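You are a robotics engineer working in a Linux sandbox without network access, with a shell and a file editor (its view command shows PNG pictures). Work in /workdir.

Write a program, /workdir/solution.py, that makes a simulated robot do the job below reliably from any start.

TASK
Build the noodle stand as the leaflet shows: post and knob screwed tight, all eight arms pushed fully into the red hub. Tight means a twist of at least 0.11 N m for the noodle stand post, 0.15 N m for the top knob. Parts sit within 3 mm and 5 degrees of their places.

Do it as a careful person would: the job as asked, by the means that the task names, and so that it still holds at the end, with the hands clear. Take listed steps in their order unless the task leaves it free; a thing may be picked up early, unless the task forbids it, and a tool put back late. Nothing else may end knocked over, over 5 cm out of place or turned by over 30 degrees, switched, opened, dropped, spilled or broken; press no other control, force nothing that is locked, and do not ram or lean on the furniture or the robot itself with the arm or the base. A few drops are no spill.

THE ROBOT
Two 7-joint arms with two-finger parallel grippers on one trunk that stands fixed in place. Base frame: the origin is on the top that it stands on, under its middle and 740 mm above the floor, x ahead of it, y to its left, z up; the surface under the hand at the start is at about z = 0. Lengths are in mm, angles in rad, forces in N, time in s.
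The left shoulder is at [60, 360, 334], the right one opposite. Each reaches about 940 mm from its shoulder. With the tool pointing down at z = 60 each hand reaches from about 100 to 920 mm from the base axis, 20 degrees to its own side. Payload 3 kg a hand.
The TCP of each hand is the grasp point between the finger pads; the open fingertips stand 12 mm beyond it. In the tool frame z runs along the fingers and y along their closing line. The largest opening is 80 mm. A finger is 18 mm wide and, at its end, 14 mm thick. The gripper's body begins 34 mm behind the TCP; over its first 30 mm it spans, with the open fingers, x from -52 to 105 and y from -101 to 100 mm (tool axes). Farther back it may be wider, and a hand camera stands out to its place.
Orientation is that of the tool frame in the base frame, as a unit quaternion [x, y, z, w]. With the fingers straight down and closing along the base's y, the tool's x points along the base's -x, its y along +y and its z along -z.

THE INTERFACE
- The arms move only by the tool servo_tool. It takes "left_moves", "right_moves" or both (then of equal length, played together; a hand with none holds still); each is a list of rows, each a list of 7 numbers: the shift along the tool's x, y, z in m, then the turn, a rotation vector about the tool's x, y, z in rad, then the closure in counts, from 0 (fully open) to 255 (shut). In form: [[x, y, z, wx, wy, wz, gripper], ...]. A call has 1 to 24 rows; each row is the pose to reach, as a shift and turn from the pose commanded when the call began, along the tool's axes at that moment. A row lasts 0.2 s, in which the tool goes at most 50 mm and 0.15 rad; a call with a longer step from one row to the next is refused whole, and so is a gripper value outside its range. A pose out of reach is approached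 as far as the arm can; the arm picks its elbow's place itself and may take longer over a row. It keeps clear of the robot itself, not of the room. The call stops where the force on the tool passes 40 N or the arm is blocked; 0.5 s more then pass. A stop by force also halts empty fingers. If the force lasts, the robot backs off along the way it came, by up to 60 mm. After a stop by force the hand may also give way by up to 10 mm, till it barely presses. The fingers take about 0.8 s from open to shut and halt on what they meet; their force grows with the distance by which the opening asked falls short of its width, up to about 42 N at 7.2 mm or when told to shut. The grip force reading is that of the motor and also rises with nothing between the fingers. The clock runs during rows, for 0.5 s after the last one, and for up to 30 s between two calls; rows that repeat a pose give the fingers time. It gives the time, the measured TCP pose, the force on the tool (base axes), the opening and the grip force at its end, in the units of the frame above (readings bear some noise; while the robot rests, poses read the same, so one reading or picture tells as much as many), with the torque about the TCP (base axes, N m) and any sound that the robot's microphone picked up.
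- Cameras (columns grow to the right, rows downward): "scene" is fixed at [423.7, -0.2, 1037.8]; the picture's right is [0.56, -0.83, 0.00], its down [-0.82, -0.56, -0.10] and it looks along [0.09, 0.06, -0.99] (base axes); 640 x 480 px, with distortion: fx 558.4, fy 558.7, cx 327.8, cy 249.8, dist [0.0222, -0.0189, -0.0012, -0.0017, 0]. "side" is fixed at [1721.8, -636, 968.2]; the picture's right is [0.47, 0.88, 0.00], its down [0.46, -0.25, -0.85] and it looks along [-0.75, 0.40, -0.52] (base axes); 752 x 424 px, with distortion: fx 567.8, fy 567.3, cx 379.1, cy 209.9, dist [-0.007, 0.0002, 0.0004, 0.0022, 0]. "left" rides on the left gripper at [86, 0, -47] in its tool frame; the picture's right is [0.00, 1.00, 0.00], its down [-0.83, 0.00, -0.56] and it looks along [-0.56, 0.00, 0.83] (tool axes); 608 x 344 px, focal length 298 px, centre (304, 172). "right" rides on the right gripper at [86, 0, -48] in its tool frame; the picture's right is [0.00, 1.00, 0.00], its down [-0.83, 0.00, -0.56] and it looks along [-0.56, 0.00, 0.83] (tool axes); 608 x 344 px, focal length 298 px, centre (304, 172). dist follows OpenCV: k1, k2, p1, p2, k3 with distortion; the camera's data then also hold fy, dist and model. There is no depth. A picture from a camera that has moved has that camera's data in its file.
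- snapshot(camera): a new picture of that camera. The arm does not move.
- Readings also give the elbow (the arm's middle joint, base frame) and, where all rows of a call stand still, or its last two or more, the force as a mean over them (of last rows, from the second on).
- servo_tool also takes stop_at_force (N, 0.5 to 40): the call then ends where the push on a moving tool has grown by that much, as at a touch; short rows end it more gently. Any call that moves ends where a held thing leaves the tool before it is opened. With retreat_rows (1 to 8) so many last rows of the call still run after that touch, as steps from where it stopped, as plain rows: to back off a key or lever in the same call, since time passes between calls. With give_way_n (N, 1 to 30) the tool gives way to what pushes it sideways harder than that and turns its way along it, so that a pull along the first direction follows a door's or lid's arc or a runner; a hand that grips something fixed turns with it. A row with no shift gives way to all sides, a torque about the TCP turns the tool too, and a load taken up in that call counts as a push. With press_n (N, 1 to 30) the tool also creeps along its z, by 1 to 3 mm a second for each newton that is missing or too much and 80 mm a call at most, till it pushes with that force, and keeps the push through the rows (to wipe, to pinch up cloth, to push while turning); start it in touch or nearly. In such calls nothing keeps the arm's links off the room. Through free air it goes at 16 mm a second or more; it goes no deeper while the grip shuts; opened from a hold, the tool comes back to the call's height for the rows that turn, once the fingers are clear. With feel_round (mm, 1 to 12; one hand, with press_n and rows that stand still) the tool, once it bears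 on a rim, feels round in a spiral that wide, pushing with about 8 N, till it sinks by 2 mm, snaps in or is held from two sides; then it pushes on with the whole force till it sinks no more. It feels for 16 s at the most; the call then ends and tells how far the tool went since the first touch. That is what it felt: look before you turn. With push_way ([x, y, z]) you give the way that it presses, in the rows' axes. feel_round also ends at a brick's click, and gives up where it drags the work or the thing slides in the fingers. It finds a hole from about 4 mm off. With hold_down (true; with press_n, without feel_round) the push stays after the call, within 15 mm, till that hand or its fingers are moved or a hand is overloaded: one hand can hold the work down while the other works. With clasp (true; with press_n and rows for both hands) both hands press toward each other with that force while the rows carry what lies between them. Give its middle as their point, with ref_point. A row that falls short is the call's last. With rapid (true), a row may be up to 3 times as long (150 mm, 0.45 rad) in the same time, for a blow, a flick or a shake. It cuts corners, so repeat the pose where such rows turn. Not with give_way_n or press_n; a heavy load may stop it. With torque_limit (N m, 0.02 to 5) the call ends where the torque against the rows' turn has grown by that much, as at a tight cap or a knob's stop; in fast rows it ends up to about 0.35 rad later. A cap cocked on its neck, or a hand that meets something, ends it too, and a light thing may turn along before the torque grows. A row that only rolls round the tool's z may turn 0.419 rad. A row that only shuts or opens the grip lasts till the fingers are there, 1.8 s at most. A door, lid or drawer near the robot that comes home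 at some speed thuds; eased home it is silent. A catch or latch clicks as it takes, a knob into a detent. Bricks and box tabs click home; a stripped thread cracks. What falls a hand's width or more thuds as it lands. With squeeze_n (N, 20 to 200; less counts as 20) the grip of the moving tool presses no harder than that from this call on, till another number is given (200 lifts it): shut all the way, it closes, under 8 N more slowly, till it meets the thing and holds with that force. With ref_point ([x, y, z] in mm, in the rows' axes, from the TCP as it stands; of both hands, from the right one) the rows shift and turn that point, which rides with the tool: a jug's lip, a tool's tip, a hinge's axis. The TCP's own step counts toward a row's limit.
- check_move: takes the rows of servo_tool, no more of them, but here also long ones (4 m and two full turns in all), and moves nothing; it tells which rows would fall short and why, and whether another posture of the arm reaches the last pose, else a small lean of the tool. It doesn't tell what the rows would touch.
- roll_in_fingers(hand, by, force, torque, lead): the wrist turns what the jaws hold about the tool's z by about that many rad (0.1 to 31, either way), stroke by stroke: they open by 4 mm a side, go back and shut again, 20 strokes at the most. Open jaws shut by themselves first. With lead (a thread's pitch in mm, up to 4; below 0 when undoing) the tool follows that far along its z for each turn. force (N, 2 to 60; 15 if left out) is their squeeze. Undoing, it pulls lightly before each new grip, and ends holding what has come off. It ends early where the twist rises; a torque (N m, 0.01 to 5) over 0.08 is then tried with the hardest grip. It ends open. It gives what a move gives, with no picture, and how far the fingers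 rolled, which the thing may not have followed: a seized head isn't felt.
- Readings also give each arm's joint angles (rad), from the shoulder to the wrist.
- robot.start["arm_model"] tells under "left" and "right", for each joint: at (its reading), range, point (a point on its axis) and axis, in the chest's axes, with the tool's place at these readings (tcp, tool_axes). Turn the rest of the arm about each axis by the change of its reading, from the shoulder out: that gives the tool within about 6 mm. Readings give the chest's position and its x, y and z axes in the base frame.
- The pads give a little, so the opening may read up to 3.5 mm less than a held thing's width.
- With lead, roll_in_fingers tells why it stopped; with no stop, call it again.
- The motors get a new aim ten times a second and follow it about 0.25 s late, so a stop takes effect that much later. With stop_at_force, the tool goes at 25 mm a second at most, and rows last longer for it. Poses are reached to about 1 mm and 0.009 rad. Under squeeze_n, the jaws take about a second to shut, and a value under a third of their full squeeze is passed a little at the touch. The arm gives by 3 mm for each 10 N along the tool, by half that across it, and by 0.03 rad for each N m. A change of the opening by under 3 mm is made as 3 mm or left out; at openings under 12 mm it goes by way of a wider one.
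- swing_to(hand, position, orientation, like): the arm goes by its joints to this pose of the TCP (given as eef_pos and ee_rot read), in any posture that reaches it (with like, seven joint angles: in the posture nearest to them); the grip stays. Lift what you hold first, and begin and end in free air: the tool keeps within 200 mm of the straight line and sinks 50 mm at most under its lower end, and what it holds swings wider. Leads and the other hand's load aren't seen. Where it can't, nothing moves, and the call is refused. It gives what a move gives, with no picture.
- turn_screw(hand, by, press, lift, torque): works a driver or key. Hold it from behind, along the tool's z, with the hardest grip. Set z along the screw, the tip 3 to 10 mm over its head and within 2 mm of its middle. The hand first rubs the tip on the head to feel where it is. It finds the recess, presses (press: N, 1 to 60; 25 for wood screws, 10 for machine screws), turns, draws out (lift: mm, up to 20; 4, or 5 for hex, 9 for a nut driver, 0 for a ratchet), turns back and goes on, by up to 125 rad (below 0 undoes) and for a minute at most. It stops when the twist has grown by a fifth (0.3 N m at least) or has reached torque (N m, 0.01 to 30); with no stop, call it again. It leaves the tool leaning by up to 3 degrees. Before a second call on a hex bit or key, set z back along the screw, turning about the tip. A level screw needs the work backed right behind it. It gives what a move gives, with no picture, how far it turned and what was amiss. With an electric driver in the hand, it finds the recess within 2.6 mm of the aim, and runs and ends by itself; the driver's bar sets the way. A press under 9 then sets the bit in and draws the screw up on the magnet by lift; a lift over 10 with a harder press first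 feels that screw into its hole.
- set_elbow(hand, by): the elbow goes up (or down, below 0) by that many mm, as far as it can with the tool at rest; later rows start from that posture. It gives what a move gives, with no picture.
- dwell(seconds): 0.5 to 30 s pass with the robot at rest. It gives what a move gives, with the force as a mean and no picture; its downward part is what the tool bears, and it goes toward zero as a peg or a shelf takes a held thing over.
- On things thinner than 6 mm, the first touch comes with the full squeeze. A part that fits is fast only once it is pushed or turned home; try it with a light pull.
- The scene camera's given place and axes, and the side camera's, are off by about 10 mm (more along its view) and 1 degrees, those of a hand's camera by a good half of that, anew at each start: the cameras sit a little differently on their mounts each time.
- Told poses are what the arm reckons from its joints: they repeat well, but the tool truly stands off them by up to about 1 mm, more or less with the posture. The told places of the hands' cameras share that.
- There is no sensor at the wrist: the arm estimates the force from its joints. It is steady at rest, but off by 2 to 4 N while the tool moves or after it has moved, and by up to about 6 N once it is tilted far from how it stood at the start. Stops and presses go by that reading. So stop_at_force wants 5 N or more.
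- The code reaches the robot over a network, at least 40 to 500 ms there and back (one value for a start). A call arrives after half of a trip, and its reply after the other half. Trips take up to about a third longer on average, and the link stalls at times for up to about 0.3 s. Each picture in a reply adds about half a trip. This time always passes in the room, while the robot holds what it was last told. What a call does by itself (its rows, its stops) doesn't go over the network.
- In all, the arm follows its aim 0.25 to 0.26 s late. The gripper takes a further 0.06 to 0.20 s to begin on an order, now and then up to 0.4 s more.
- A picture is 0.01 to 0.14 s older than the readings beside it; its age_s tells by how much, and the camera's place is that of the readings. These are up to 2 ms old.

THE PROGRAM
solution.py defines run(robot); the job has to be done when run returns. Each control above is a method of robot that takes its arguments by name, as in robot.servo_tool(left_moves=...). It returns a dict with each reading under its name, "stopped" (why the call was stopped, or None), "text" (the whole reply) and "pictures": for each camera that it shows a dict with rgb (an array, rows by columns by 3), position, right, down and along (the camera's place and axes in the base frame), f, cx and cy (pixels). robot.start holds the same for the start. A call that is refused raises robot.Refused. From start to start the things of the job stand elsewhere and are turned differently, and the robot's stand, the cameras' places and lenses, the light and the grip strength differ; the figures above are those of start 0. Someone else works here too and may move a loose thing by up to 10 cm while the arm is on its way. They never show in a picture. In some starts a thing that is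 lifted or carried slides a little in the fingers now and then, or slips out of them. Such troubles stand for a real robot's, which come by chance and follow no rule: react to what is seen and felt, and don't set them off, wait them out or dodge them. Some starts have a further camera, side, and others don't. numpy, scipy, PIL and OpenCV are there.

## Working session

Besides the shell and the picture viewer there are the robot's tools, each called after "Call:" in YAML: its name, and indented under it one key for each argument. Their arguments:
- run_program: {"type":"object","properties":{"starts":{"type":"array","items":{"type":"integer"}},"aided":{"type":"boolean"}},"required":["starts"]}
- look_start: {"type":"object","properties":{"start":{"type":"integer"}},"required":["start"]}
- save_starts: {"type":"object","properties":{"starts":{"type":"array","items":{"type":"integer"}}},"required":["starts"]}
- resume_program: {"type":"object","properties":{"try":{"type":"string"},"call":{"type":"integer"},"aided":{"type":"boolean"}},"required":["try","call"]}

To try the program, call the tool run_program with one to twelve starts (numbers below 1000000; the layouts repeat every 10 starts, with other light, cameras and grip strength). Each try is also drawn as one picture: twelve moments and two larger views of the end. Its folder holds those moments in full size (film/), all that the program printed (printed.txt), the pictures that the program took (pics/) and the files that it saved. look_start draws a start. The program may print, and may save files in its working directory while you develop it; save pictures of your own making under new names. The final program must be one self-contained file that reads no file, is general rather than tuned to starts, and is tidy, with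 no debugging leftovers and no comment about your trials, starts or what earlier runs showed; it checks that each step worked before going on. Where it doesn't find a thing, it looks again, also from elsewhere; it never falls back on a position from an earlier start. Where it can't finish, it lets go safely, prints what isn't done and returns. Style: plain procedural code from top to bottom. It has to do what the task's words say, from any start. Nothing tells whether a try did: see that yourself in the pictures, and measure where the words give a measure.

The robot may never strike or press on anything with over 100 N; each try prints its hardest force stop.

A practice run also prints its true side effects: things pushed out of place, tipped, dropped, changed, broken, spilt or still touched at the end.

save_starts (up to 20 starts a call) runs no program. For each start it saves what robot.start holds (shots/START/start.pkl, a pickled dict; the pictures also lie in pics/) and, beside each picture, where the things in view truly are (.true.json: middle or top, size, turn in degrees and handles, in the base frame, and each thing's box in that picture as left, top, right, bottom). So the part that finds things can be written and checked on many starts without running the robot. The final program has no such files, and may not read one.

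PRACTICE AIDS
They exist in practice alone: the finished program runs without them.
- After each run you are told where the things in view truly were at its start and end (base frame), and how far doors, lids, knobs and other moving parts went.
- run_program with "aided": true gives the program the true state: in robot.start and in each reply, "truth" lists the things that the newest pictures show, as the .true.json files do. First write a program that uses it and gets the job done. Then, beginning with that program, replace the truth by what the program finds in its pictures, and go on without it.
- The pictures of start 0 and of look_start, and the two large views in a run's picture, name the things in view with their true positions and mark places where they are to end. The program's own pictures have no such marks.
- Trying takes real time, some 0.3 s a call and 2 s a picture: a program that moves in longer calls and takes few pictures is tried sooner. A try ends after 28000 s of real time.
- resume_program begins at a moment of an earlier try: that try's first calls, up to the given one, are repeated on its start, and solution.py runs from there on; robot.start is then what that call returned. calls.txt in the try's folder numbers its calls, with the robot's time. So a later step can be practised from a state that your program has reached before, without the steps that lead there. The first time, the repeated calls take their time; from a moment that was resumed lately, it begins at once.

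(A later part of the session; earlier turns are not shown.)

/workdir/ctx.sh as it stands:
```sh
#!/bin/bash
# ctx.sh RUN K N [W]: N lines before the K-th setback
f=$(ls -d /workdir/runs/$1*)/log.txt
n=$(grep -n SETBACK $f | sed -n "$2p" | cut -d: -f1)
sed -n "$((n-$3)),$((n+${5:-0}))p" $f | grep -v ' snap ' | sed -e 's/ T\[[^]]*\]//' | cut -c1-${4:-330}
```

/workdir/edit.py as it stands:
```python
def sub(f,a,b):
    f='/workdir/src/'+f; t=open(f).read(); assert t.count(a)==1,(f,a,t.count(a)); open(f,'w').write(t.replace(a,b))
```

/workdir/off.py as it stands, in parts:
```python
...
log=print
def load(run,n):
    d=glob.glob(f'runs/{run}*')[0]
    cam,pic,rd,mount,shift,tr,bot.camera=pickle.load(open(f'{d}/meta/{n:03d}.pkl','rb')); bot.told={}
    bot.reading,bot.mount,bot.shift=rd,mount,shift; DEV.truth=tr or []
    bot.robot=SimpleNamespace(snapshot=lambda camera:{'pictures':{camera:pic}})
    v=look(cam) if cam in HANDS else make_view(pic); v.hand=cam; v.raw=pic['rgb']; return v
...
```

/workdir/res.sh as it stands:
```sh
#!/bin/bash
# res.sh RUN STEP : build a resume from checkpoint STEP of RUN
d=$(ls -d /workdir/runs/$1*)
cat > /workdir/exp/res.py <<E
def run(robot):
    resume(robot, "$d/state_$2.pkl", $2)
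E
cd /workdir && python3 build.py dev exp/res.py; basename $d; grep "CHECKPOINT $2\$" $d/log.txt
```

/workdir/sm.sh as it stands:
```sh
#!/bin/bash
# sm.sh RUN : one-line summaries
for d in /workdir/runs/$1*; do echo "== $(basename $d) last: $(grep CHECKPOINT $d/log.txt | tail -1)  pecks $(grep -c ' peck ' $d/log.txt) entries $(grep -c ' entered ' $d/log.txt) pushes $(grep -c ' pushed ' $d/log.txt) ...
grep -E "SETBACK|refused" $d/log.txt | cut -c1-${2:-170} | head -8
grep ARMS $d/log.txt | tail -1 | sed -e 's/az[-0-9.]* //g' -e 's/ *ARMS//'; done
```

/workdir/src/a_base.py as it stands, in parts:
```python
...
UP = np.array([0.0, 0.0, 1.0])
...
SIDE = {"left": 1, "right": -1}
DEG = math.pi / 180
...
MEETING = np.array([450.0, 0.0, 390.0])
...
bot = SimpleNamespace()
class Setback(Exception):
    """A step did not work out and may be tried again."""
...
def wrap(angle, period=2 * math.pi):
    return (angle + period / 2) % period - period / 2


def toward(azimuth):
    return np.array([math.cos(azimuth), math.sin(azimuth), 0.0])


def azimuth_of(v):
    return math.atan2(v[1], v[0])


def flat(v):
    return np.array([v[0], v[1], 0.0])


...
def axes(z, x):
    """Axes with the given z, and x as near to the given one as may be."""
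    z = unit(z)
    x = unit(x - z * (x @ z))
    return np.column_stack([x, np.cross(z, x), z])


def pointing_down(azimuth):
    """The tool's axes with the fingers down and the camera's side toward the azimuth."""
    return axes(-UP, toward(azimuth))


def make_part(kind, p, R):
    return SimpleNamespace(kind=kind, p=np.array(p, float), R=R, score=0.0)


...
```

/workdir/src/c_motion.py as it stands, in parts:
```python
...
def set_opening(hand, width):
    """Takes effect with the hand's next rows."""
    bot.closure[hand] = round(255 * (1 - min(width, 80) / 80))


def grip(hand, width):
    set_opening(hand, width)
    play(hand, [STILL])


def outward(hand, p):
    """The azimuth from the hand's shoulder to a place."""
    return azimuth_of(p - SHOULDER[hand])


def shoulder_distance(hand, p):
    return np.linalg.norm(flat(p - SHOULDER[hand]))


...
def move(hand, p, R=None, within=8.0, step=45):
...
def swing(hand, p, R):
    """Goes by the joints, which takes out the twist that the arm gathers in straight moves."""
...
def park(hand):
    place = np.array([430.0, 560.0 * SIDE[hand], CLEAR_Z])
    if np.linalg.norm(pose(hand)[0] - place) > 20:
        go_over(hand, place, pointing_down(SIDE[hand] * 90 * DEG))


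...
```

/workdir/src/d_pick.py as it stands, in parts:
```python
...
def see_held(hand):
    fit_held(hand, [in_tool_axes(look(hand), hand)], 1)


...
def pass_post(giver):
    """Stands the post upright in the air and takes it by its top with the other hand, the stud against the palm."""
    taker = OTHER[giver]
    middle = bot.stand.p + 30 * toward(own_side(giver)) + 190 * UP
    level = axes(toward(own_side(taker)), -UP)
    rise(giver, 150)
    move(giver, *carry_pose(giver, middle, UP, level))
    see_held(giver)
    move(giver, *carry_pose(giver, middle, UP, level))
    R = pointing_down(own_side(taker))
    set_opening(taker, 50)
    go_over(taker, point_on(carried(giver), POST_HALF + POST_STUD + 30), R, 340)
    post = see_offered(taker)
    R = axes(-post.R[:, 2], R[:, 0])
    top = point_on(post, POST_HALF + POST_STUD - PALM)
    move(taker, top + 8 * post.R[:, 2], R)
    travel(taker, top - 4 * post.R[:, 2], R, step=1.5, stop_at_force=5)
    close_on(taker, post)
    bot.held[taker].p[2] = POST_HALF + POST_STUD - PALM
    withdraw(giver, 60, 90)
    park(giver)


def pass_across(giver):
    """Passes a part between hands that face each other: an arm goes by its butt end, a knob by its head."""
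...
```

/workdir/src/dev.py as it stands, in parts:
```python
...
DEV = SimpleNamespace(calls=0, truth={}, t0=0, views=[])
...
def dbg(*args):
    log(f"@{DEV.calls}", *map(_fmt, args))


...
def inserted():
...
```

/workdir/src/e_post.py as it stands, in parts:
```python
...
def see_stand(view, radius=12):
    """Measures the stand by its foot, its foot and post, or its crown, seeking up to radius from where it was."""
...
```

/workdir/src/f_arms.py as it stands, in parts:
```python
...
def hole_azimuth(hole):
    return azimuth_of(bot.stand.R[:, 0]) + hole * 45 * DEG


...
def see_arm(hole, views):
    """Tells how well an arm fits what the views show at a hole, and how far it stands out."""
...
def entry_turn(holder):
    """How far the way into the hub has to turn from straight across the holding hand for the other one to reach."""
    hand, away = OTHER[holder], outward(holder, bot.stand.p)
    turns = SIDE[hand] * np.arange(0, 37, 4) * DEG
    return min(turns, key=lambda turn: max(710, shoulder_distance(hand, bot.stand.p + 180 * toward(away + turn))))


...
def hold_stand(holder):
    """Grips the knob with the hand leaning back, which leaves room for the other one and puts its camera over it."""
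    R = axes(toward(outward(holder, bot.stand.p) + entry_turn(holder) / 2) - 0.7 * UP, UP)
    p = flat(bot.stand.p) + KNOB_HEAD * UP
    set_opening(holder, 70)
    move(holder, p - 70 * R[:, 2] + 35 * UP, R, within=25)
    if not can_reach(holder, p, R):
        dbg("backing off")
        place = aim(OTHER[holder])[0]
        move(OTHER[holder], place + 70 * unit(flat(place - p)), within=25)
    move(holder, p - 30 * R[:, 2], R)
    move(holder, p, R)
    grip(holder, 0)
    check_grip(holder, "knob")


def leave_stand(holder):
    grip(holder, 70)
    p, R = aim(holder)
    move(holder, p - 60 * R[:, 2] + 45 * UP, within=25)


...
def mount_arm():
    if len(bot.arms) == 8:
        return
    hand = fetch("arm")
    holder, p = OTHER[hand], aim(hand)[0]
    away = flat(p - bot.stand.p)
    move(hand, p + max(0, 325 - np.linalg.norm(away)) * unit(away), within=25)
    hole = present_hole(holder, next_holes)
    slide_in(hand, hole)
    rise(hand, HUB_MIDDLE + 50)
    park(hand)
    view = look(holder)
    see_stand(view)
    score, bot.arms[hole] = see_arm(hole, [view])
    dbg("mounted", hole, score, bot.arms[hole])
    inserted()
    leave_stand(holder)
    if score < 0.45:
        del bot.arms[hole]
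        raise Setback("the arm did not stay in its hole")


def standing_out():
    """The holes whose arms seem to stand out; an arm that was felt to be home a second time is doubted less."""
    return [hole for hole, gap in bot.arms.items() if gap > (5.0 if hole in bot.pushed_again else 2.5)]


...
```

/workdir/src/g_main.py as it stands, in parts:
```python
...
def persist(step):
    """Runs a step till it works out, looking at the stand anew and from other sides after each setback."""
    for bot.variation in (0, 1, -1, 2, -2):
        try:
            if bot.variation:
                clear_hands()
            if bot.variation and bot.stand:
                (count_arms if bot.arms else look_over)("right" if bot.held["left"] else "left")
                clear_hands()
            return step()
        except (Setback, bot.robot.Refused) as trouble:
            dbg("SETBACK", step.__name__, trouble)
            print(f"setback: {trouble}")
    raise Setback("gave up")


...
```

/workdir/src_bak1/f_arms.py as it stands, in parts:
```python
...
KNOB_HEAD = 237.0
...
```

```bash
cd /workdir; ./sm.sh 037 100 | grep -v SETBACK; grep -c "backing off" runs/037*/log.txt; ./ctx.sh 037_start11 1 8; ./ctx.sh 037_start17 1 8; grep "of reach" runs/037_start1[28]/log.txt | sed -e 's/ T\[[^]]*\]//' | cut -c14-300
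```

```text
== 037_start11 last: @396 CHECKPOINT 13  pecks 3 entries 0 pushes 0 butts 0
 hub [474.  14. 199.] -85.0 0 | r536.8 z318 t86
== 037_start12 last: @740 CHECKPOINT 13  pecks 4 entries 8 pushes 8 butts 0
 hub [ 572. -142.  199.] 8.0 0 | r96.0 z196 t92; r95.0 z196 t92; r95.2 z196 t92; r94.9 z196 t92; r95.0 z196 t92; r95.2 z196 t92; r95.8 z196 t92; r94.4 z196 t92
== 037_start17 last: @629 CHECKPOINT 13  pecks 3 entries 4 pushes 4 butts 0
 hub [ 525. -103.  199.] -8.0 0 | r95.2 z196 t92; r95.0 z196 t92; r95.0 z196 t92; r95.0 z196 t92; r633.2 z321 t90
== 037_start18 last: @734 CHECKPOINT 13  pecks 4 entries 8 pushes 8 butts 0
 hub [ 578. -138.  199.] 148.0 0 | r96.5 z196 t92; r96.1 z196 t92; r96.9 z196 t92; r96.5 z196 t92; r95.2 z196 t92; r97.8 z196 t93; r95.5 z196 t92; r95.2 z196 t92
runs/037_start11/log.txt:5
runs/037_start12/log.txt:0
runs/037_start17/log.txt:5
runs/037_start18/log.txt:0
   274 436.4 r1 [603.4, -92.8, 197.4] F[1.7, 0.4, 0.1] w10.9 q-0.557,-2.187  | 
@275 side <crown [473.9, 13.3, 198.9] yaw-39.9 s0.50> [-0.03 -0.72 -0.09]
@275 held <arm [-37.9, 0.2, 0.2] z[-1.0, 0.003, 0.023] s0.69> -> <arm [-37.5, 0.3, 0.2] z[-1.0, 0.003, 0.024] s0.80> TRUE [-38.8  -0.5  -0.1] t90
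   276 441.7 l23 [429.2, 50.7, 312.6] F[3.5, -0.6, -3.7] w70.3 q-0.536,-3.538  | 
@277 backing off
   278 442.8 r2 [657.0, -137.2, 197.4] F[-0.3, 0.7, -0.3] w10.9 q-0.541,-2.302  | 
   279 444.6 l2 [444.5, 39.0, 280.8] F[0.6, -0.7, 0.0] w70.3 q-0.019,-3.142  | left hand out of reach, approached as far as the arm can: row 2 (row 2: joint 6 at its end (1 is at the shoulder); short by 30.0 mm and 0.0 rad)
@279 SETBACK mount_arm the left hand does not reach [455.  30. 254.]
   499 712.7 l1 [659.2, -3.9, 197.7] F[1.3, 0.6, 0.1] w10.7 q0.147,-1.897  | 
@500 side <crown [524.3, -101.8, 199.7] yaw-8.6 s0.92> [-0.61  0.36  0.67]
@500 held <arm [-36.2, -0.3, -0.5] z[-1.0, 0.005, -0.011] s0.96> -> <arm [-36.1, -0.3, -0.5] z[-1.0, 0.005, -0.01] s0.97> TRUE [-37.4   0.1  -0.7] t90
   501 718.0 r23 [477.0, -133.9, 312.3] F[1.4, -0.2, 0.3] w70.2 q-0.649,-3.531  | 
@502 backing off
   503 719.2 l2 [715.5, 37.7, 197.6] F[0.1, 0.5, 0.9] w10.7 q0.134,-1.995  | 
   504 720.5 r2 [494.0, -122.1, 273.3] F[-0.5, -0.2, 1.2] w70.2 q-1.176,-3.344  | right hand out of reach, approached as far as the arm can: row 2 (row 2: joint 6 at its end (1 is at the shoulder); short by 22.0 mm and 0.017 rad)
@504 SETBACK mount_arm the right hand does not reach [ 504. -116.  254.]
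t18/log.txt:   507 711.4 r8 [746.2, -229.6, 330.8] F[-1.4, 1.8, 0.6] w70.3 q0.101,-2.196  | right hand out of reach, approached as far as the arm can: row 8 (row 8: the arm is stretched; short by 13.0 mm and 0.052 rad)
t18/log.txt:   641 886.1 r8 [749.7, -240.1, 327.3] F[-2.0, 1.5, -1.5] w70.3 q0.105,-2.178  | right hand out of reach, approached as far as the arm can: row 8 (row 8: the arm is stretched; short by 8.0 mm and 0.035 rad)
t18/log.txt:   702 965.3 r8 [749.8, -243.5, 325.8] F[-2.1, 0.4, -1.9] w70.3 q0.045,-2.201  | right hand out of reach, approached as far as the arm can: row 8 (row 8: the arm is stretched; short by 4.0 mm and 0.017 rad)
```

```bash
cd /workdir && grep -E " ARMS | push| mounted " runs/037_start18/log.txt | sed -e 's/az[-0-9.]* //g' -e 's/ z196//g' -e 's/ *ARMS hub//' | awk '/push|mounted/{printf "%s ",$0; next} {if(p)print; p=0} /mounted/{p=1}' | cut -c1-250 ; echo; grep -E " ARMS " runs/037_start18/log.txt | sed -e 's/ z196//g' -e 's/ *ARMS hub//' -e 's/az[-0-9.]* //g' | cut -c1-150; grep " count " runs/037_start18/log.txt | tail -1
```

```text
@279 push 0 7.625 @279 pushed 10.384 @284 mounted 7 0.918 0.000 @340 push 0 6.375 @340 pushed 10.049 @345 mounted 1 0.911 0.000 @401 push 0 5.514 @402 push 2 10.682 @402 pushed 8.635 @407 mounted 3 0.909 0.000 @463 push 0 7.632 @463 pushed 10.610 @46

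 [ 584. -134.  199.] 20.0 0 | 
 [ 584. -135.  199.] 1.0 0 | 
 [ 583. -135.  199.] 1.0 0 | r94.8 t92
 [ 583. -135.  199.] 1.0 0 | r94.8 t92
 [ 582. -135.  199.] -89.0 0 | r95.5 t92
 [ 581. -136.  199.] -89.0 0 | r94.8 z197 t92; r94.8 t92
 [ 581. -135.  199.] -89.0 0 | r96.2 t92; r95.5 t92
 [ 580. -136.  199.] -179.0 0 | r95.5 t92; r95.5 t92
 [ 579. -135.  200.] -179.0 0 | r95.5 t92; r95.5 z197 t92; r94.8 z197 t92
 [ 578. -134.  199.] -179.0 0 | r96.2 t92; r94.8 t92; r95.5 t92
 [ 579. -136.  199.] 90.0 0 | r94.8 t92; r95.5 t92; r95.5 t92
 [ 578. -135.  199.] 90.0 0 | r94.8 z197 t92; r95.5 t92; r94.8 z197 t92; r95.5 t92
 [ 578. -135.  199.] 90.0 0 | r95.5 t92; r95.5 t92; r94.8 t92; r95.5 t92
 [ 578. -134.  199.] 62.0 0 | r94.9 t92; r95.2 t92; r95.2 t92; r94.9 t92
 [ 577. -134.  199.] 62.0 0 | r94.9 t92; r95.5 t92; r95.2 t92; r95.2 z197 t92; r96.2 t92
 [ 577. -134.  199.] 62.0 0 | r94.9 t92; r95.5 t92; r95.2 t92; r95.2 t92; r95.3 t92
 [ 576. -134.  199.] -35.0 0 | r95.4 t92; r95.5 t92; r95.5 t92; r95.4 t92; r95.7 t92
 [ 576. -133.  199.] -35.0 0 | r94.4 t92; r95.5 z197 t92; r94.5 z197 t92; r95.5 z197 t92; r94.9 z197 t92; r94.3 t92
 [ 581. -137.  199.] -49.0 0 | r96.3 t92; r96.3 t92; r97.5 t92; r96.2 t92; r98.4 t93; r95.6 t92
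 [ 581. -137.  199.] -49.0 0 | r96.3 t92; r96.3 t92; r97.5 t92; r96.2 t92; r98.4 t93; r95.6 t92
 [ 580. -138.  199.] -120.0 0 | r96.0 t92; r95.8 t92; r97.5 t92; r96.3 t92; r98.0 t93; r95.4 t92
 [ 578. -137.  200.] -120.0 0 | r96.3 z197 t92; r95.6 t92; r96.5 z197 t92; r97.0 t93; r95.9 z197 t92; r97.1 t92; r95.8 z197 t92
 [ 579. -138.  199.] -120.0 0 | r96.3 t92; r95.6 t92; r96.5 t92; r97.3 t92; r95.9 t92; r97.1 t93; r94.9 t92
 [ 579. -138.  199.] 148.0 0 | r96.5 t92; r96.1 t92; r96.9 t92; r96.5 t92; r95.2 t92; r98.6 t93; r95.5 t92
 [ 578. -138.  199.] 148.0 0 | r96.5 t92; r96.1 t92; r96.9 t92; r96.5 t92; r95.2 z197 t92; r97.8 t93; r95.5 t92; r95.2 t92
 [ 578. -138.  199.] 148.0 0 | r96.5 t92; r96.1 t92; r96.9 t92; r96.5 t92; r95.2 t92; r97.8 t93; r95.5 t92; r95.2 t92
@731 count [[0, 0.850, 2.300], [1, 0.890, 2.300], [2, 0.850, 0.700], [3, 0.910, 1.400], [4, 0.930, 1.000], [5, 0.740, 2.100], [6, 0.680, 0.800], [7, 0.730, 1.900]]
```

```bash
cd /workdir && f=runs/037_start18/log.txt; a=$(grep -n "CHECKPOINT 10" $f | cut -d: -f1); sed -n "$((a-9)),$((a+44))p" $f | grep -v ' snap ' | sed -e 's/ T\[[^]]*\]//' | cut -c1-200
```

```text
   586 816.8 l2 [647.7, -28.8, 248.9] F[0.2, 0.6, -1.0] w40.0 q0.131,-1.536  | 
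   587 817.8 l2 [648.0, -28.4, 318.4] F[1.3, -0.7, -1.0] w40.0 q0.141,-1.541  | 
   588 820.5 l0 [429.7, 560.1, 319.0] F[1.2, -1.0, -0.4] w40.0 q-0.103,-2.033 swing_to | 
@589 stand <crown [576.9, -133.8, 199.1] yaw-34.7 s0.95>
@589 mounted 2 0.726 3.543
      ARMS hub [ 576. -133.  199.] -35.0 0 | az99.8 r94.4 z196 t92; az-79.7 r95.5 z197 t92; az10.4 r94.5 z197 t92; az-169.7 r95.5 z197 t92; az-34.7 r94.9 z197 t92; az55.8 r94.3 z196 t92
   590 821.8 r1 [574.8, -133.3, 236.2] F[0.5, 1.2, -1.8] w70.4 q1.419,-1.922  | 
   591 823.0 r3 [537.4, -165.0, 316.1] F[0.3, 1.6, -2.3] w70.4 q1.669,-2.049  | 
@591 CHECKPOINT 10
   592 823.8 r1 [537.4, -164.7, 319.6] F[-0.3, 1.2, -2.4] w70.4 q1.677,-2.059  | 
   593 828.2 r0 [427.4, -559.0, 319.8] F[-0.6, -2.0, -2.2] w70.4 q-0.147,-2.012 swing_to | 
   594 830.1 l0 [642.9, 203.2, 319.3] F[-0.6, -0.9, -0.2] w40.0 q0.072,-1.442 swing_to | 
   595 830.9 l1 [642.5, 203.7, 278.0] F[1.2, -0.1, -0.4] w40.0 q0.072,-1.435  | 
   597 833.3 l9 [542.8, 166.6, 277.9] F[-0.2, 1.2, -0.1] w40.0 q0.084,-0.298  | 
@598 seek [624.38  98.5   24.  ] [<arm [496.0, 100.8, 23.7] z[0.003, -1.0, -0.001] s0.94>, <arm [621.8, 101.5, 24.3] z[0.003, -1.0, -0.0] s0.90>]
@598 room -4.584 10.000 15.000
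   599 834.8 l1 [542.5, 166.9, 319.4] F[1.0, -0.5, -1.5] w70.0 q0.084,-0.307  | 
   600 836.9 l0 [577.0, -133.9, 319.1] F[1.1, -0.5, -0.3] w70.0 q0.042,-1.211 swing_to | 
   601 837.9 l2 [576.9, -134.1, 266.0] F[0.4, -0.8, -1.9] w70.0 q0.049,-1.204  | 
@602 stand <crown [582.5, -137.6, 199.6] yaw-39.1 s0.74>
   603 838.9 l1 [582.2, -137.9, 235.9] F[1.3, -1.4, -1.4] w70.0 q0.051,-1.204  | 
   604 840.1 l1 [582.4, -137.9, 235.7] F[2.1, -2.1, -1.2] w30.5 q0.051,-1.204  | 
   605 842.4 l5 [582.2, -137.5, 235.7] F[-0.6, -0.7, -1.3] w30.5 q0.082,-1.365  | 
   606 844.4 l1 [582.5, -137.5, 236.0] F[2.0, 0.1, -0.5] w70.6 q0.082,-1.367  | 
   607 845.3 l2 [581.9, -137.8, 319.6] F[1.5, -2.2, -1.5] w70.6 q0.096,-1.367  | 
   608 847.3 l0 [546.6, -45.4, 424.2] F[1.5, -0.9, 0.1] w70.6 q-0.023,-0.504 swing_to | 
@609 stand <crown [582.1, -138.0, 199.0] yaw-48.3 s0.67>
   610 849.9 l0 [656.6, -72.7, 423.5] F[0.1, -0.1, -0.8] w70.6 q0.052,-1.778 swing_to | 
@611 stand <crown [582.8, -137.7, 199.0] yaw-47.7 s0.65>
@611 count [[0, 0.910, 2.400], [1, 0.860, 2.400], [2, 0.670, 1.300], [3, 0.670, 2.100], [4, 0.000, 18.000], [5, 0.860, 1.500], [6, 0.010, 18.000], [7, 0.940, 2.000]]
      ARMS hub [ 581. -137.  199.] -49.0 0 | az85.8 r96.3 z196 t92; az-94.8 r96.3 z196 t92; az-5.9 r97.5 z196 t92; az176.4 r96.2 z196 t92; az-47.1 r98.4 z196 t93; az42.0 r95.6 z196 t92
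@611 room 15.000 0.000 15.000
   612 852.8 l0 [622.2, 138.0, 319.2] F[-0.1, -1.0, -0.1] w70.6 q-0.03,-1.197 swing_to | 
   613 854.1 l4 [621.1, 137.3, 144.0] F[0.9, -0.9, 0.7] w27.4 q0.031,-1.18  | 
   614 854.9 l1 [620.8, 137.3, 143.6] F[0.5, -0.5, 0.3] w27.4 q0.031,-1.18  | 
@615 take 120 <arm [621.6, 101.3, 24.5] z[0.004, -1.0, -0.005] s0.91>
   616 856.0 l2 [620.9, 137.3, 68.2] F[-0.3, -1.2, -0.7] w27.4 q0.026,-1.159  | 
@617 take 45 <arm [621.2, 102.4, 25.2] z[0.006, -1.0, -0.003] s0.71>
   618 856.9 l1 [621.4, 138.9, 48.9] F[0.0, -0.4, -0.7] w27.4 q0.026,-1.159  | 
   619 858.4 l1 [620.7, 138.6, 23.7] F[0.6, -0.5, -0.6] w27.4 q0.03,-1.155 {'stop_at_force': 7} | 
   620 859.2 l1 [620.6, 138.6, 24.0] F[0.7, -0.5, -0.6] w27.4 q0.03,-1.155  | 
   621 860.3 l1 [620.5, 138.6, 24.0] F[0.5, -0.5, -0.6] w11.1 q0.03,-1.157  | 
   622 861.1 l1 [620.5, 139.0, 68.6] F[1.0, 0.0, -0.7] w11.1 q0.038,-1.157  | 
@623 held <arm [-36.2, 0.0, -0.5] z[-1.0, -0.0, -0.003] s0.00> -> <arm [-37.1, -0.2, -0.4] z[-1.0, 0.008, -0.022] s0.90> TRUE [-38.1  -0.6   1.5] t90
   624 862.2 l2 [626.7, 184.1, 69.1] F[0.6, -1.4, -0.2] w11.1 q0.035,-1.234  | 
```

```bash
cd /workdir && for r in 037_start12 037_start18 037_start17 035_start9 035_start6 034_start0; do echo $r; awk '/ w30\.[0-9] /{h=$3; match($0,/ q[-0-9.]+,[-0-9.]+/); q=substr($0,RSTART,RLENGTH)} / w1[01]\.[0-9] /{match($0,/ q[-0-9.]+,[-0-9.]+/); qi=substr($0,RSTART,RLENGTH); split(qi,a,",")} / pushed /{printf "%s%s (%s) | ", substr(h,1,1),q,a[1]}' runs/$r/log.txt; echo; done; python3 - <<'E'
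import pickle
m=pickle.load(open('/workdir/runs/037_start18/state_4.pkl','rb'))[2]
for k,v in m['right'].items(): print(k,v)
E
```

```text
037_start12
l q0.248,-3.449 ( q0.593) | l q0.216,-3.424 ( q0.552) | l q0.248,-3.444 ( q0.501) | l q0.278,-3.477 ( q0.524) | r q1.433,-1.977 ( q0.15) | r q1.433,-1.97 ( q0.141) | r q1.442,-2.025 ( q0.164) | r q1.422,-1.902 ( q0.079) | 
037_start18
l q0.086,-3.243 ( q0.463) | l q0.187,-3.375 ( q0.508) | l q0.187,-3.395 ( q0.546) | l q0.143,-3.321 ( q0.456) | r q1.442,-2.164 ( q0.136) | r q1.417,-1.923 ( q0.119) | r q1.433,-2.098 ( q0.211) | r q1.431,-2.11 ( q0.103) | 
037_start17
l q1.126,-1.372 ( q0.367) | l q1.148,-1.388 ( q0.323) | l q1.168,-1.403 ( q0.283) | l q1.15,-1.386 ( q0.279) | 
035_start9
l q0.04,-3.154 ( q0.251) | l q0.124,-3.307 ( q0.267) | l q-0.866,-1.71 ( q0.344) | l q-0.916,-1.733 ( q0.393) | r q-0.682,-2.925 ( q0.195) | r q-0.595,-2.936 ( q0.108) | r q-0.14,-3.107 ( q0.213) | r q-0.325,-3.096 ( q0.236) | 
035_start6
l q-0.023,-3.1 ( q0.253) | l q0.131,-3.311 ( q0.372) | l q0.047,-3.185 ( q0.361) | l q0.124,-3.318 ( q0.34) | r q-0.588,-3.053 ( q0.124) | r q-0.581,-3.039 ( q0.213) | r q-0.618,-3.025 ( q0.239) | r q-0.26,-3.128 ( q0.239) | 
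034_start0
l q-0.216,-3.096 ( q-0.475) | l q-0.583,-3.047 ( q-0.436) | l q-0.562,-3.044 ( q-0.412) | l q-0.18,-3.124 ( q-0.52) | l q-0.487,-3.047 ( q0.222) | l q-0.222,-3.112 ( q0.173) | l q-0.52,-3.067 ( q0.18) | l q-0.503,-3.07 ( q0.131) | 
at [0.01937, -0.04381, 0.03403, 2.30837, 0.00157, 0.87808, 0.05166]
range [[-2.86234, 2.86234], [-1.72788, 1.72788], [-2.86234, 2.86234], [0.10472, 3.03687], [-2.86234, 2.86234], [-0.57596, 3.12414], [-3.64774, 2.07694]]
point [[60.0, -360.0, 0.0], [60.0, -360.0, 0.0], [46.2, -360.3, 315.7], [128.5, -355.9, 319.3], [476.0, -337.5, 137.2], [476.0, -337.5, 137.2], [563.7, -333.0, 30.1]]
axis [[0.0, 0.0, 1.0], [-0.0194, 0.9998, 0.0], [-0.0437, -0.0008, 0.999], [-0.0534, 0.9986, -0.0015], [0.7678, 0.0401, -0.6395], [-0.0524, 0.9986, -0.0003], [-0.0011, -0.0004, -1.0]]
slides [False, False, False, False, False, False, False]
tcp [563.6, -333.0, -69.9]
tool_axes [[-1.0, -0.0008, 0.0011], [-0.0008, 1.0, -0.0004], [-0.0011, -0.0004, -1.0]]
```

```bash
cd /workdir && python3 - <<'E'
import numpy as np
def q6(d,z,lean):
    l=np.radians(lean); t=np.array([np.sin(l),-np.cos(l)]); n=np.array([np.cos(l),np.sin(l)])
    w=np.array([d,z-334])-207*t-88*n; D=np.linalg.norm(w); a,b=326.6,392.8
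    phi=np.arctan2(w[1],w[0]); inner=np.arccos((D*D+b*b-a*a)/(2*D*b))
    slope=-(phi-inner)+np.radians(12.1)
    q4=np.pi-np.arccos((a*a+b*b-D*D)/(2*a*b))+0.467
    return round(np.radians(90-lean)-slope,2),round(q4,2)
print(q6(504.3,264,0))
for d in (430,480,530,580,630,680): print(d,[(l,q6(d,237,l)[0],q6(d-25,254,l)[0],q6(d-25,254,l)[1]) for l in (40,45,50,55)])
print([ (s,round(np.hypot(x-60,y-360)),round(np.hypot(x-60,y+360))) for s,(x,y) in enumerate([(434,-7),(466,20),(572,-129),(475,-120),(488,-119),(508,-111),(501,-105),(523,-104),(572,-128),(582,-100)])])
E
```

```text
(np.float64(0.88), np.float64(2.31))
430 [(40, np.float64(-0.3), np.float64(-0.21), np.float64(3.06)), (45, np.float64(-0.47), np.float64(-0.38), np.float64(3.09)), (50, np.float64(-0.64), np.float64(-0.56), np.float64(3.1)), (55, np.float64(-0.82), np.float64(-0.75), np.float64(3.11))]
480 [(40, np.float64(-0.28), np.float64(-0.23), np.float64(2.91)), (45, np.float64(-0.44), np.float64(-0.39), np.float64(2.93)), (50, np.float64(-0.6), np.float64(-0.55), np.float64(2.95)), (55, np.float64(-0.76), np.float64(-0.72), np.float64(2.96))]
530 [(40, np.float64(-0.25), np.float64(-0.21), np.float64(2.75)), (45, np.float64(-0.4), np.float64(-0.36), np.float64(2.78)), (50, np.float64(-0.55), np.float64(-0.52), np.float64(2.8)), (55, np.float64(-0.7), np.float64(-0.67), np.float64(2.81))]
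580 [(40, np.float64(-0.2), np.float64(-0.17), np.float64(2.59)), (45, np.float64(-0.34), np.float64(-0.32), np.float64(2.62)), (50, np.float64(-0.49), np.float64(-0.47), np.float64(2.64)), (55, np.float64(-0.63), np.float64(-0.62), np.float64(2.65))]
630 [(40, np.float64(-0.14), np.float64(-0.13), np.float64(2.42)), (45, np.float64(-0.28), np.float64(-0.27), np.float64(2.45)), (50, np.float64(-0.42), np.float64(-0.41), np.float64(2.48)), (55, np.float64(-0.56), np.float64(-0.55), np.float64(2.49))]
680 [(40, np.float64(-0.07), np.float64(-0.07), np.float64(2.25)), (45, np.float64(-0.21), np.float64(-0.21), np.float64(2.28)), (50, np.float64(-0.34), np.float64(-0.34), np.float64(2.3)), (55, np.float64(-0.48), np.float64(-0.48), np.float64(2.32))]
[(0, 524, 514), (1, 530, 556), (2, 708, 562), (3, 635, 479), (4, 642, 491), (5, 650, 513), (6, 641, 509), (7, 655, 529), (8, 707, 562), (9, 696, 583)]
```

```bash
cd /workdir && cat > t12.py <<'E'
import off
from off import *
import re,time
off.dbg=lambda *a:None
rows=[]
for run in ('035_start6','035_start9','035_start1','033_start4','034','037_start12','037_start17','032'):
    L=open(glob.glob(f'runs/{run}*')[0]+'/log.txt').read().split('\n')
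    cs=[i for i,l in enumerate(L) if ' count ' in l][-5:]
    for i in cs:
      for n in [int(l.split()[0]) for l in L[:i] if ' snap ' in l][-2:]:
        v=load(run,n); h=[t for t in DEV.truth if 'hub' in t['name']][0]
        c=np.array([*h['centre'][:2],199.]); bot.placed={'knob'}
        bot.stand=make_part('crown',c,axes(UP,toward(h['yaw']*DEG))); see_stand(v)
        for hole in range(8):
            s,g=see_arm(hole,[v])
            if s>.5 and g!=0: rows.append((run,wrap(hole_azimuth(hole)-azimuth_of(v.p-c))/DEG,g,v.hand))
pickle.dump(rows,open('/tmp/gaps.pkl','wb'))
a=np.array([r[1] for r in rows]); g=np.array([r[2] for r in rows])
for lo in range(0,180,20):
    k=(abs(a)>=lo)&(abs(a)<lo+20)
    if k.any(): print(lo,k.sum(),np.percentile(g[k],[5,25,50,75,95]).round(1))
for run in sorted({r[0] for r in rows}):
    print(run,[np.round(np.median([r[2] for r in rows if r[0]==run and lo<=abs(r[1])<lo+45] or [np.nan]),1).item() for lo in (45,90,135)])
E
python3 t12.py
```

```text
20 53 [0.4 0.6 0.8 1.  1.3]
40 57 [0.5 0.6 0.8 1.  1.3]
60 62 [0.6 0.8 0.9 1.1 5.8]
80 53 [0.2 0.7 1.  1.3 1.7]
100 60 [0.4 0.5 0.9 1.3 1.8]
120 54 [0.  0.5 0.9 1.4 2. ]
140 66 [-0.2  0.3  0.8  1.5  2. ]
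160 52 [-0.4  0.4  0.7  1.1  2. ]
032 [0.9, 0.5, 0.6]
033_start4 [0.8, 1.0, 0.6]
034 [1.1, 0.5, 0.4]
035_start1 [0.9, 0.9, 1.0]
035_start6 [0.8, 1.1, 1.4]
035_start9 [0.8, 1.1, 1.0]
037_start12 [0.9, 1.0, 1.2]
037_start17 [0.8, 1.0, 0.8]
```

```bash
cd /workdir && python3 - <<'E'
from edit import sub
sub('f_arms.py','''    """Grips the knob with the hand leaning back, which leaves room for the other one and puts its camera over it."""
    R = axes(toward(outward(holder, bot.stand.p) + entry_turn(holder) / 2) - 0.7 * UP, UP)
    p = flat(bot.stand.p) + KNOB_HEAD * UP
    set_opening(holder, 70)
    move(holder, p - 70 * R[:, 2] + 35 * UP, R, within=25)
''','''    """Grips the knob with the hand leaning back as far as its wrist allows, which leaves room for the other one."""
    p = flat(bot.stand.p) + KNOB_HEAD * UP
    away = toward(outward(holder, p) + entry_turn(holder) / 2)
    R = axes(away * math.tan((30 + shoulder_distance(holder, p) / 30) * DEG) - UP, UP)
    grip(holder, 70)
    swing(holder, p - 55 * away + 95 * UP, R)
''')
sub('f_arms.py','''    score, bot.arms[hole] = see_arm(hole, [view])
    dbg("mounted", hole, score, bot.arms[hole])
    inserted()
    leave_stand(holder)
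    if score < 0.45:
        del bot.arms[hole]
        raise Setback("the arm did not stay in its hole")
''','''    score = see_arm(hole, [view])[0]
    dbg("mounted", hole, score)
    inserted()
    leave_stand(holder)
    if score < 0.45:
        raise Setback("the arm did not stay in its hole")
    bot.arms[hole] = 0.0
''')
sub('f_arms.py','(5.0 if hole in bot.pushed_again else 2.5)','(4.0 if hole in bot.pushed_again else 1.9)')
sub('d_pick.py','''    park(giver)
    see_held(taker)
''','''    park(giver)
    swing(taker, MEETING + 300 * SIDE[taker] * toward(90 * DEG), pointing_down(SIDE[taker] * 90 * DEG))
    see_held(taker)
''')
sub('g_main.py','(count_arms if bot.arms else look_over)','(count_arms if "knob" in bot.placed else look_over)')
E
./res.sh 037_start18 12
```

```text
1581 lines
037_start18
@725 CHECKPOINT 12
```

Call:
resume_program:
  try: "037_start18"
  call: 725
  aided: true

```text
start 18: the program ran to its end; ended at 1280 s after 201 calls; force stops 4, the hardest at 48 N; side effects: none; picture: runs/038_start18/film.png
truly, at the start (base frame, mm): noodle stand foot middle [572.0, -128.0, 20.0], turned 1.0 degrees; arm hub middle [430.0, -10.0, 22.0], turned -52.0 degrees; drying arm middle [625.0, -430.0, 23.0], turned -2.0 degrees; drying arm middle [583.0, -428.0, 23.0], turned -2.0 degrees; drying arm middle [541.0, -427.0, 23.0], turned -2.0 degrees; drying arm middle [499.0, -425.0, 23.0], turned -2.0 degrees; drying arm middle [621.0, 101.0, 23.0], turned 180.0 degrees; drying arm middle [579.0, 101.0, 23.0], turned 180.0 degrees; drying arm middle [537.0, 101.0, 23.0], turned 180.0 degrees; drying arm middle [495.0, 101.0, 23.0], turned 180.0 degrees; noodle stand post middle [438.0, -432.0, 30.0], turned -2.0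 degrees; top knob middle [674.0, 152.0, 19.0], turned -26.0 degrees; left noodle board middle [519.0, -430.0, 13.0], turned 88.0 degrees; right noodle board middle [515.0, 105.0, 11.0], turned 90.0 degrees
truly, at the end (base frame, mm): noodle stand foot middle [588.0, -158.0, 20.0], turned 111.0 degrees; arm hub middle [588.0, -157.0, 199.0], turned 160.0 degrees; drying arm middle [628.0, -244.0, 196.0], turned 14.0 degrees; drying arm middle [545.0, -70.0, 196.0], turned -166.0 degrees; drying arm middle [502.0, -199.0, 196.0], turned -75.0 degrees; drying arm middle [676.0, -116.0, 196.0], turned 103.0 degrees; drying arm middle [545.0, -53.0, 11.0], turned -64.0 degrees; drying arm middle [497.0, -126.0, 196.0], turned -97.0 degrees; drying arm middle [557.0, -248.0, 196.0], turned -8.0 degrees; drying arm middle [520.0, -92.0, 6.0], turned 134.0 degrees; noodle stand post middle [588.0, -158.0, 126.0], turned -20.0 degrees; top knob middle [588.0, -158.0, 231.0], turned -57.0 degrees; left noodle board middle [518.0, -430.0, 13.0], turned 88.0 degrees; small yellow t-shirt middle [167.0, -629.0, 38.0], its own corners (two of the hem, then the upper outer ends) [[167.0, -618.0, 27.0], [153.0, -636.0, 5.0], [226.0, -652.0, 5.0], [85.0, -670.0, 7.0]], the middle of its top edge [160.0, -691.0, 5.0], 18% lying open; ironing basket middle [170.0, -637.0, 23.0], turned -180.0 degrees
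setback: the right hand does not reach [ 543. -171.  320.]
setback: the left hand was stopped: stopped in row 4 (left hand): the force on the tool passed its limit at 40 N (the readings are from after the stop); the commanded pose is now the measured one
setback: the left hand was stopped: stopped in row 4 (left hand): the force on the tool passed its limit at 40 N (the readings are from after the stop); the commanded pose is now the measured one
setback: the left hand does not reach [ 673. -106.  425.]
setback: the left hand was stopped: stopped in row 4 (left hand): the force on the tool passed its limit at 40 N (the readings are from after the stop); the commanded pose is now the measured one
setback: the left hand does not reach [ 681. -123.  425.]
not done: arms (6 of 8 arms are in)
```

```bash
cd /workdir && f=$(ls -d runs/038*)/log.txt; grep -E "count|ARMS|push|SETB|backing|refused|reach" $f | sed -e 's/ z196//g' -e 's/ t92//g' | cut -c1-230; n=$(grep -n " push 0" $f | head -1 | cut -d: -f1); sed -n "$((n-10)),$((n+6))p" $f | sed -e 's/ T\[[^]]*\]//' | cut -c1-150
```

```text
   726 999.4 r1 [691.8, -155.6, 361.2] F[-2.3, -1.3, -1.7] T[-0.05, -0.28, -0.1] w70.6 q0.119,-3.656  | right hand out of reach, approached as far as the arm can: row 1 (row 1: joint 7 at its end (1 is at the shoulder); short by 4
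@726 SETBACK check_arms the right hand does not reach [ 543. -171.  320.]
@733 count [[0, 0.740, 1.600], [1, 0.020, 18.000], [2, 0.840, 0.900], [3, 0.900, 1.700], [4, 0.930, 1.700], [5, 0.850, 0.700], [6, 0.660, 1.900], [7, 0.050, 18.000]]
      ARMS hub [ 586. -155.  199.] -85.0 0 | az49.6 r97.2; az-129.1 r96.7 t93; az-39.5 r95.9; az139.6 r97.2; az-84.1 r96.5; az6.0 r95.5
@740 count [[0, 0.730, 1.500], [1, 0.000, 18.000], [2, 0.840, 1.900], [3, 0.910, 1.000], [4, 0.930, 1.100], [5, 0.880, 0.400], [6, 0.690, 2.000], [7, 0.030, 18.000]]
      ARMS hub [ 586. -155.  199.] -85.0 0 | az49.6 r97.2; az-129.1 r96.7 t93; az-39.5 r95.9; az139.6 r97.2; az-84.1 r96.5; az6.0 r95.5
@744 count [[0, 0.760, 1.700], [1, 0.000, 18.000], [2, 0.850, 1.600], [3, 0.920, 1.100], [4, 0.920, 1.700], [5, 0.860, 1.100], [6, 0.670, 1.900], [7, 0.040, 18.000]]
      ARMS hub [ 586. -155.  199.] -85.0 0 | az49.6 r97.2; az-129.1 r96.7 t93; az-39.5 r95.9; az139.6 r97.2; az-84.1 r96.5; az6.0 r95.5
@756 count [[0, 0.660, 2.100], [1, 0.060, 18.000], [2, 0.760, 2.100], [3, 0.930, 1.600], [4, 0.850, 1.200], [5, 0.910, 0.800], [6, 0.930, 2.000], [7, 0.000, 18.000]]
      ARMS hub [ 586. -155.  199.] 180.0 0 | az-45.4 r96.9; az136.3 r96.9 t93; az-134.6 r95.5; az44.6 r96.9; az-178.8 r96.0; az-88.8 r96.0
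@765 push 0 6.925
@802 swing refused left [661.63 -90.14 425.28] it found no way there; nothing moved
   803 1108.8 l10 [654.5, -87.8, 423.3] F[0.6, -0.2, -2.3] T[0.18, 0.12, 0.05] w70.4 q0.126,-1.707  | left hand out of reach, approached as far as the arm can: row 10 (row 10: the arm is stretched; short by 8.0 mm and 0.07 rad) / 
@804 count [[0, 0.680, 2.500], [1, 0.080, 18.000], [2, 0.730, 2.400], [3, 0.920, 1.300], [4, 0.920, 1.000], [5, 0.860, 2.400], [6, 0.920, 2.000], [7, 0.010, 18.000]]
      ARMS hub [ 586. -154.  199.] 160.0 0 | az-64.5 r95.3; az116.3 r97.0 t93; az-154.5 r95.3; az25.0 r97.1; az161.2 r96.1; az-108.4 r94.9
@806 SETBACK mount_arm the left hand was stopped: stopped in row 4 (left hand): the force on the tool passed its limit at 40 N (the readings are from after the stop); the commanded pose is now the measured one
@815 count [[0, 0.740, 2.500], [1, 0.040, 18.000], [2, 0.690, 2.400], [3, 0.870, 1.600], [4, 0.900, 1.100], [5, 0.880, 3.600], [6, 0.930, 1.300], [7, 0.010, 18.000]]
      ARMS hub [ 587. -155.  199.] 160.0 0 | az-65.1 r94.8; az116.3 r97.0 t93; az-154.8 r96.2; az25.0 r97.1; az161.2 r96.1; az-109.0 r95.2
@866 SETBACK mount_arm the left hand was stopped: stopped in row 4 (left hand): the force on the tool passed its limit at 40 N (the readings are from after the stop); the commanded pose is now the measured one
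@873 swing refused left [ 673.26 -106.22  425.28] it found no way there; nothing moved
   874 1208.2 l10 [648.4, -95.0, 424.2] F[0.6, -1.1, -0.6] T[0.14, 0.12, -0.07] w41.7 q0.117,-1.651  | left hand out of reach, approached as far as the arm can: row 8 (row 8: the arm is stretched; short by 4.0 mm and 0.035 rad) / 
@874 SETBACK mount_arm the left hand does not reach [ 673. -106.  425.]
@881 count [[0, 0.810, 2.500], [1, 0.020, 18.000], [2, 0.690, 3.200], [3, 0.790, 1.600], [4, 0.890, 1.300], [5, 0.900, 2.100], [6, 0.940, 0.600], [7, 0.010, 18.000]]
      ARMS hub [ 588. -156.  199.] 160.0 0 | az-65.3 r95.8; az116.3 r97.0 t93; az-154.2 r96.6; az25.2 r96.2; az161.4 r97.1; az-108.8 r96.1
@912 SETBACK mount_arm the left hand was stopped: stopped in row 4 (left hand): the force on the tool passed its limit at 40 N (the readings are from after the stop); the commanded pose is now the measured one
@919 swing refused left [ 681.42 -122.78  425.28] it found no way there; nothing moved
   920 1273.9 l10 [645.6, -98.5, 424.4] F[-0.6, 0.1, -0.1] T[0.12, 0.08, 0.07] w41.4 q0.129,-1.637  | left hand out of reach, approached as far as the arm can: row 7 (row 7: the arm is stretched; short by 9.0 mm and 0.087 rad) / s
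@920 SETBACK mount_arm the left hand does not reach [ 681. -123.  425.]
@756 count [[0, 0.660, 2.100], [1, 0.060, 18.000], [2, 0.760, 2.100], [3, 0.930, 1.600], [4, 0.850, 1.200], [5, 0.910, 0.800], [6, 0.930, 2.000], [7, 
      ARMS hub [ 586. -155.  199.] 180.0 0 | az-45.4 r96.9 z196 t92; az136.3 r96.9 z196 t93; az-134.6 r95.5 z196 t92; az44.6 r96.9 z196 t92; az-178.8 
   757 1047.4 l1 [650.0, -80.2, 424.3] F[0.1, -1.0, -1.6] w70.3 q0.031,-1.609  | stops so far: 2, the hardest at 48 N
   758 1050.8 l0 [548.0, -117.3, 330.8] F[-0.2, 0.5, -0.8] w70.3 q-0.113,-2.971 swing_to | stops so far: 2, the hardest at 48 N
   760 1051.8 l2 [569.5, -139.0, 253.9] F[0.3, -0.6, -1.0] w70.3 q-0.15,-2.958  | stops so far: 2, the hardest at 48 N
   761 1052.5 l1 [587.6, -155.3, 236.0] F[0.0, 0.7, -1.3] w70.3 q-0.138,-2.944  | stops so far: 2, the hardest at 48 N
   762 1053.9 l1 [587.3, -156.0, 235.6] F[-0.7, -1.6, -0.7] w30.5 q-0.14,-2.944  | stops so far: 2, the hardest at 48 N
   763 1057.0 r0 [734.0, -307.0, 319.4] F[-1.5, 0.1, 0.3] w79.9 q0.045,-2.264 swing_to | stops so far: 2, the hardest at 48 N
   764 1058.9 r3 [735.6, -306.0, 192.1] F[-0.7, 0.3, -1.3] w0.0 q0.052,-2.255  | stops so far: 2, the hardest at 48 N
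   765 1062.5 r15 [717.1, -288.1, 193.4] F[5.4, -4.4, -1.8] w0.0 q0.023,-2.234  | stops so far: 2, the hardest at 48 N
@765 push 0 6.925
   766 1063.3 r1 [734.4, -305.2, 191.7] F[-1.0, 0.8, -1.8] w0.0 q0.016,-2.255  | stops so far: 2, the hardest at 48 N
   767 1064.5 r3 [734.5, -305.6, 319.2] F[-0.8, -0.2, -1.7] w40.0 q0.031,-2.255  | stops so far: 2, the hardest at 48 N
   768 1066.9 r0 [427.3, -558.9, 319.5] F[-1.0, -0.4, -2.8] w40.0 q-0.147,-2.018 swing_to | stops so far: 2, the hardest at 48 N
   769 1068.0 l1 [587.7, -155.5, 235.8] F[-0.1, -1.4, -0.3] w70.6 q-0.14,-2.943  | stops so far: 2, the hardest at 48 N
   770 1069.2 l3 [552.6, -122.2, 316.2] F[0.4, -1.3, -0.4] w70.6 q-0.175,-2.934  | stops so far: 2, the hardest at 48 N
   771 1070.0 l1 [552.8, -122.3, 319.4] F[-0.3, -0.2, 0.4] w70.6 q-0.171,-2.932  | stops so far: 2, the hardest at 48 N
```

```bash
cd /workdir && sed -n '720,730p' runs/037_start18/calls.txt | cut -c1-120; tail -2 runs/037_start18/calls.txt | cut -c1-120; grep -E "^   72[3-9] " runs/037_start18/log.txt | cut -c1-130; head -5 runs/038_start18/log.txt | cut -c1-420
```

```text
720 988.6 s servo_tool
721 989.5 s servo_tool
722 992.2 s swing_to
723 992.3 s snapshot
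724 993.5 s servo_tool
725 994.7 s servo_tool
726 995.5 s servo_tool
727 1000.3 s swing_to
728 1003.3 s swing_to
729 1003.3 s snapshot
730 1005.9 s swing_to
733 1008.0 s servo_tool
734 1011.6 s swing_to
   723 snap right
   724 993.5 r1 [577.8, -137.9, 235.9] F[-1.4, 3.4, -0.9] T[0.04, -0.32, -0.13] w69.7 q1.429,-2.11  | 
   725 994.7 r3 [540.9, -169.5, 315.2] F[-0.3, 2.2, -4.2] T[0.23, -0.42, -0.16] w69.7 q1.655,-2.253  | 
   726 995.5 r1 [541.4, -169.7, 319.5] F[-0.5, 1.2, -2.8] T[0.27, -0.33, -0.15] w69.7 q1.663,-2.265  | 
   727 1000.3 r0 [427.7, -558.9, 319.0] F[-0.7, 0.6, -0.7] T[0.02, -0.03, 0.13] w69.7 q-0.141,-2.023 swing_to | 
   728 1003.3 l0 [543.1, -46.4, 424.8] F[1.6, -1.6, -0.7] T[0.21, 0.32, 0.02] w39.8 q0.089,-0.485 swing_to | 
   729 snap left
   726 999.4 r1 [691.8, -155.6, 361.2] F[-2.3, -1.3, -1.7] T[-0.05, -0.28, -0.1] w70.6 q0.119,-3.656  | right hand out of reach, approached as far as the arm can: row 1 (row 1: joint 7 at its end (1 is at the shoulder); short by 4.0 mm and 0.0 rad) / stops so far: 2, the hardest at 48 N
@726 SETBACK check_arms the right hand does not reach [ 543. -171.  320.]
   727 1000.4 l1 [430.4, 559.6, 318.2] F[0.5, -1.0, -1.0] T[0.29, 0.12, 0.12] w53.8 q-0.101,-2.028  | stops so far: 2, the hardest at 48 N
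   728 1001.4 r1 [691.8, -155.6, 361.3] F[-2.3, -1.2, -1.8] T[-0.05, -0.25, -0.08] w79.9 q0.119,-3.656  | stops so far: 2, the hardest at 48 N
   729 1005.4 r0 [427.9, -559.1, 319.2] F[-1.2, -0.2, -2.6] T[0.02, -0.2, 0.04] w79.9 q-0.133,-2.026 swing_to | stops so far: 2, the hardest at 48 N
```

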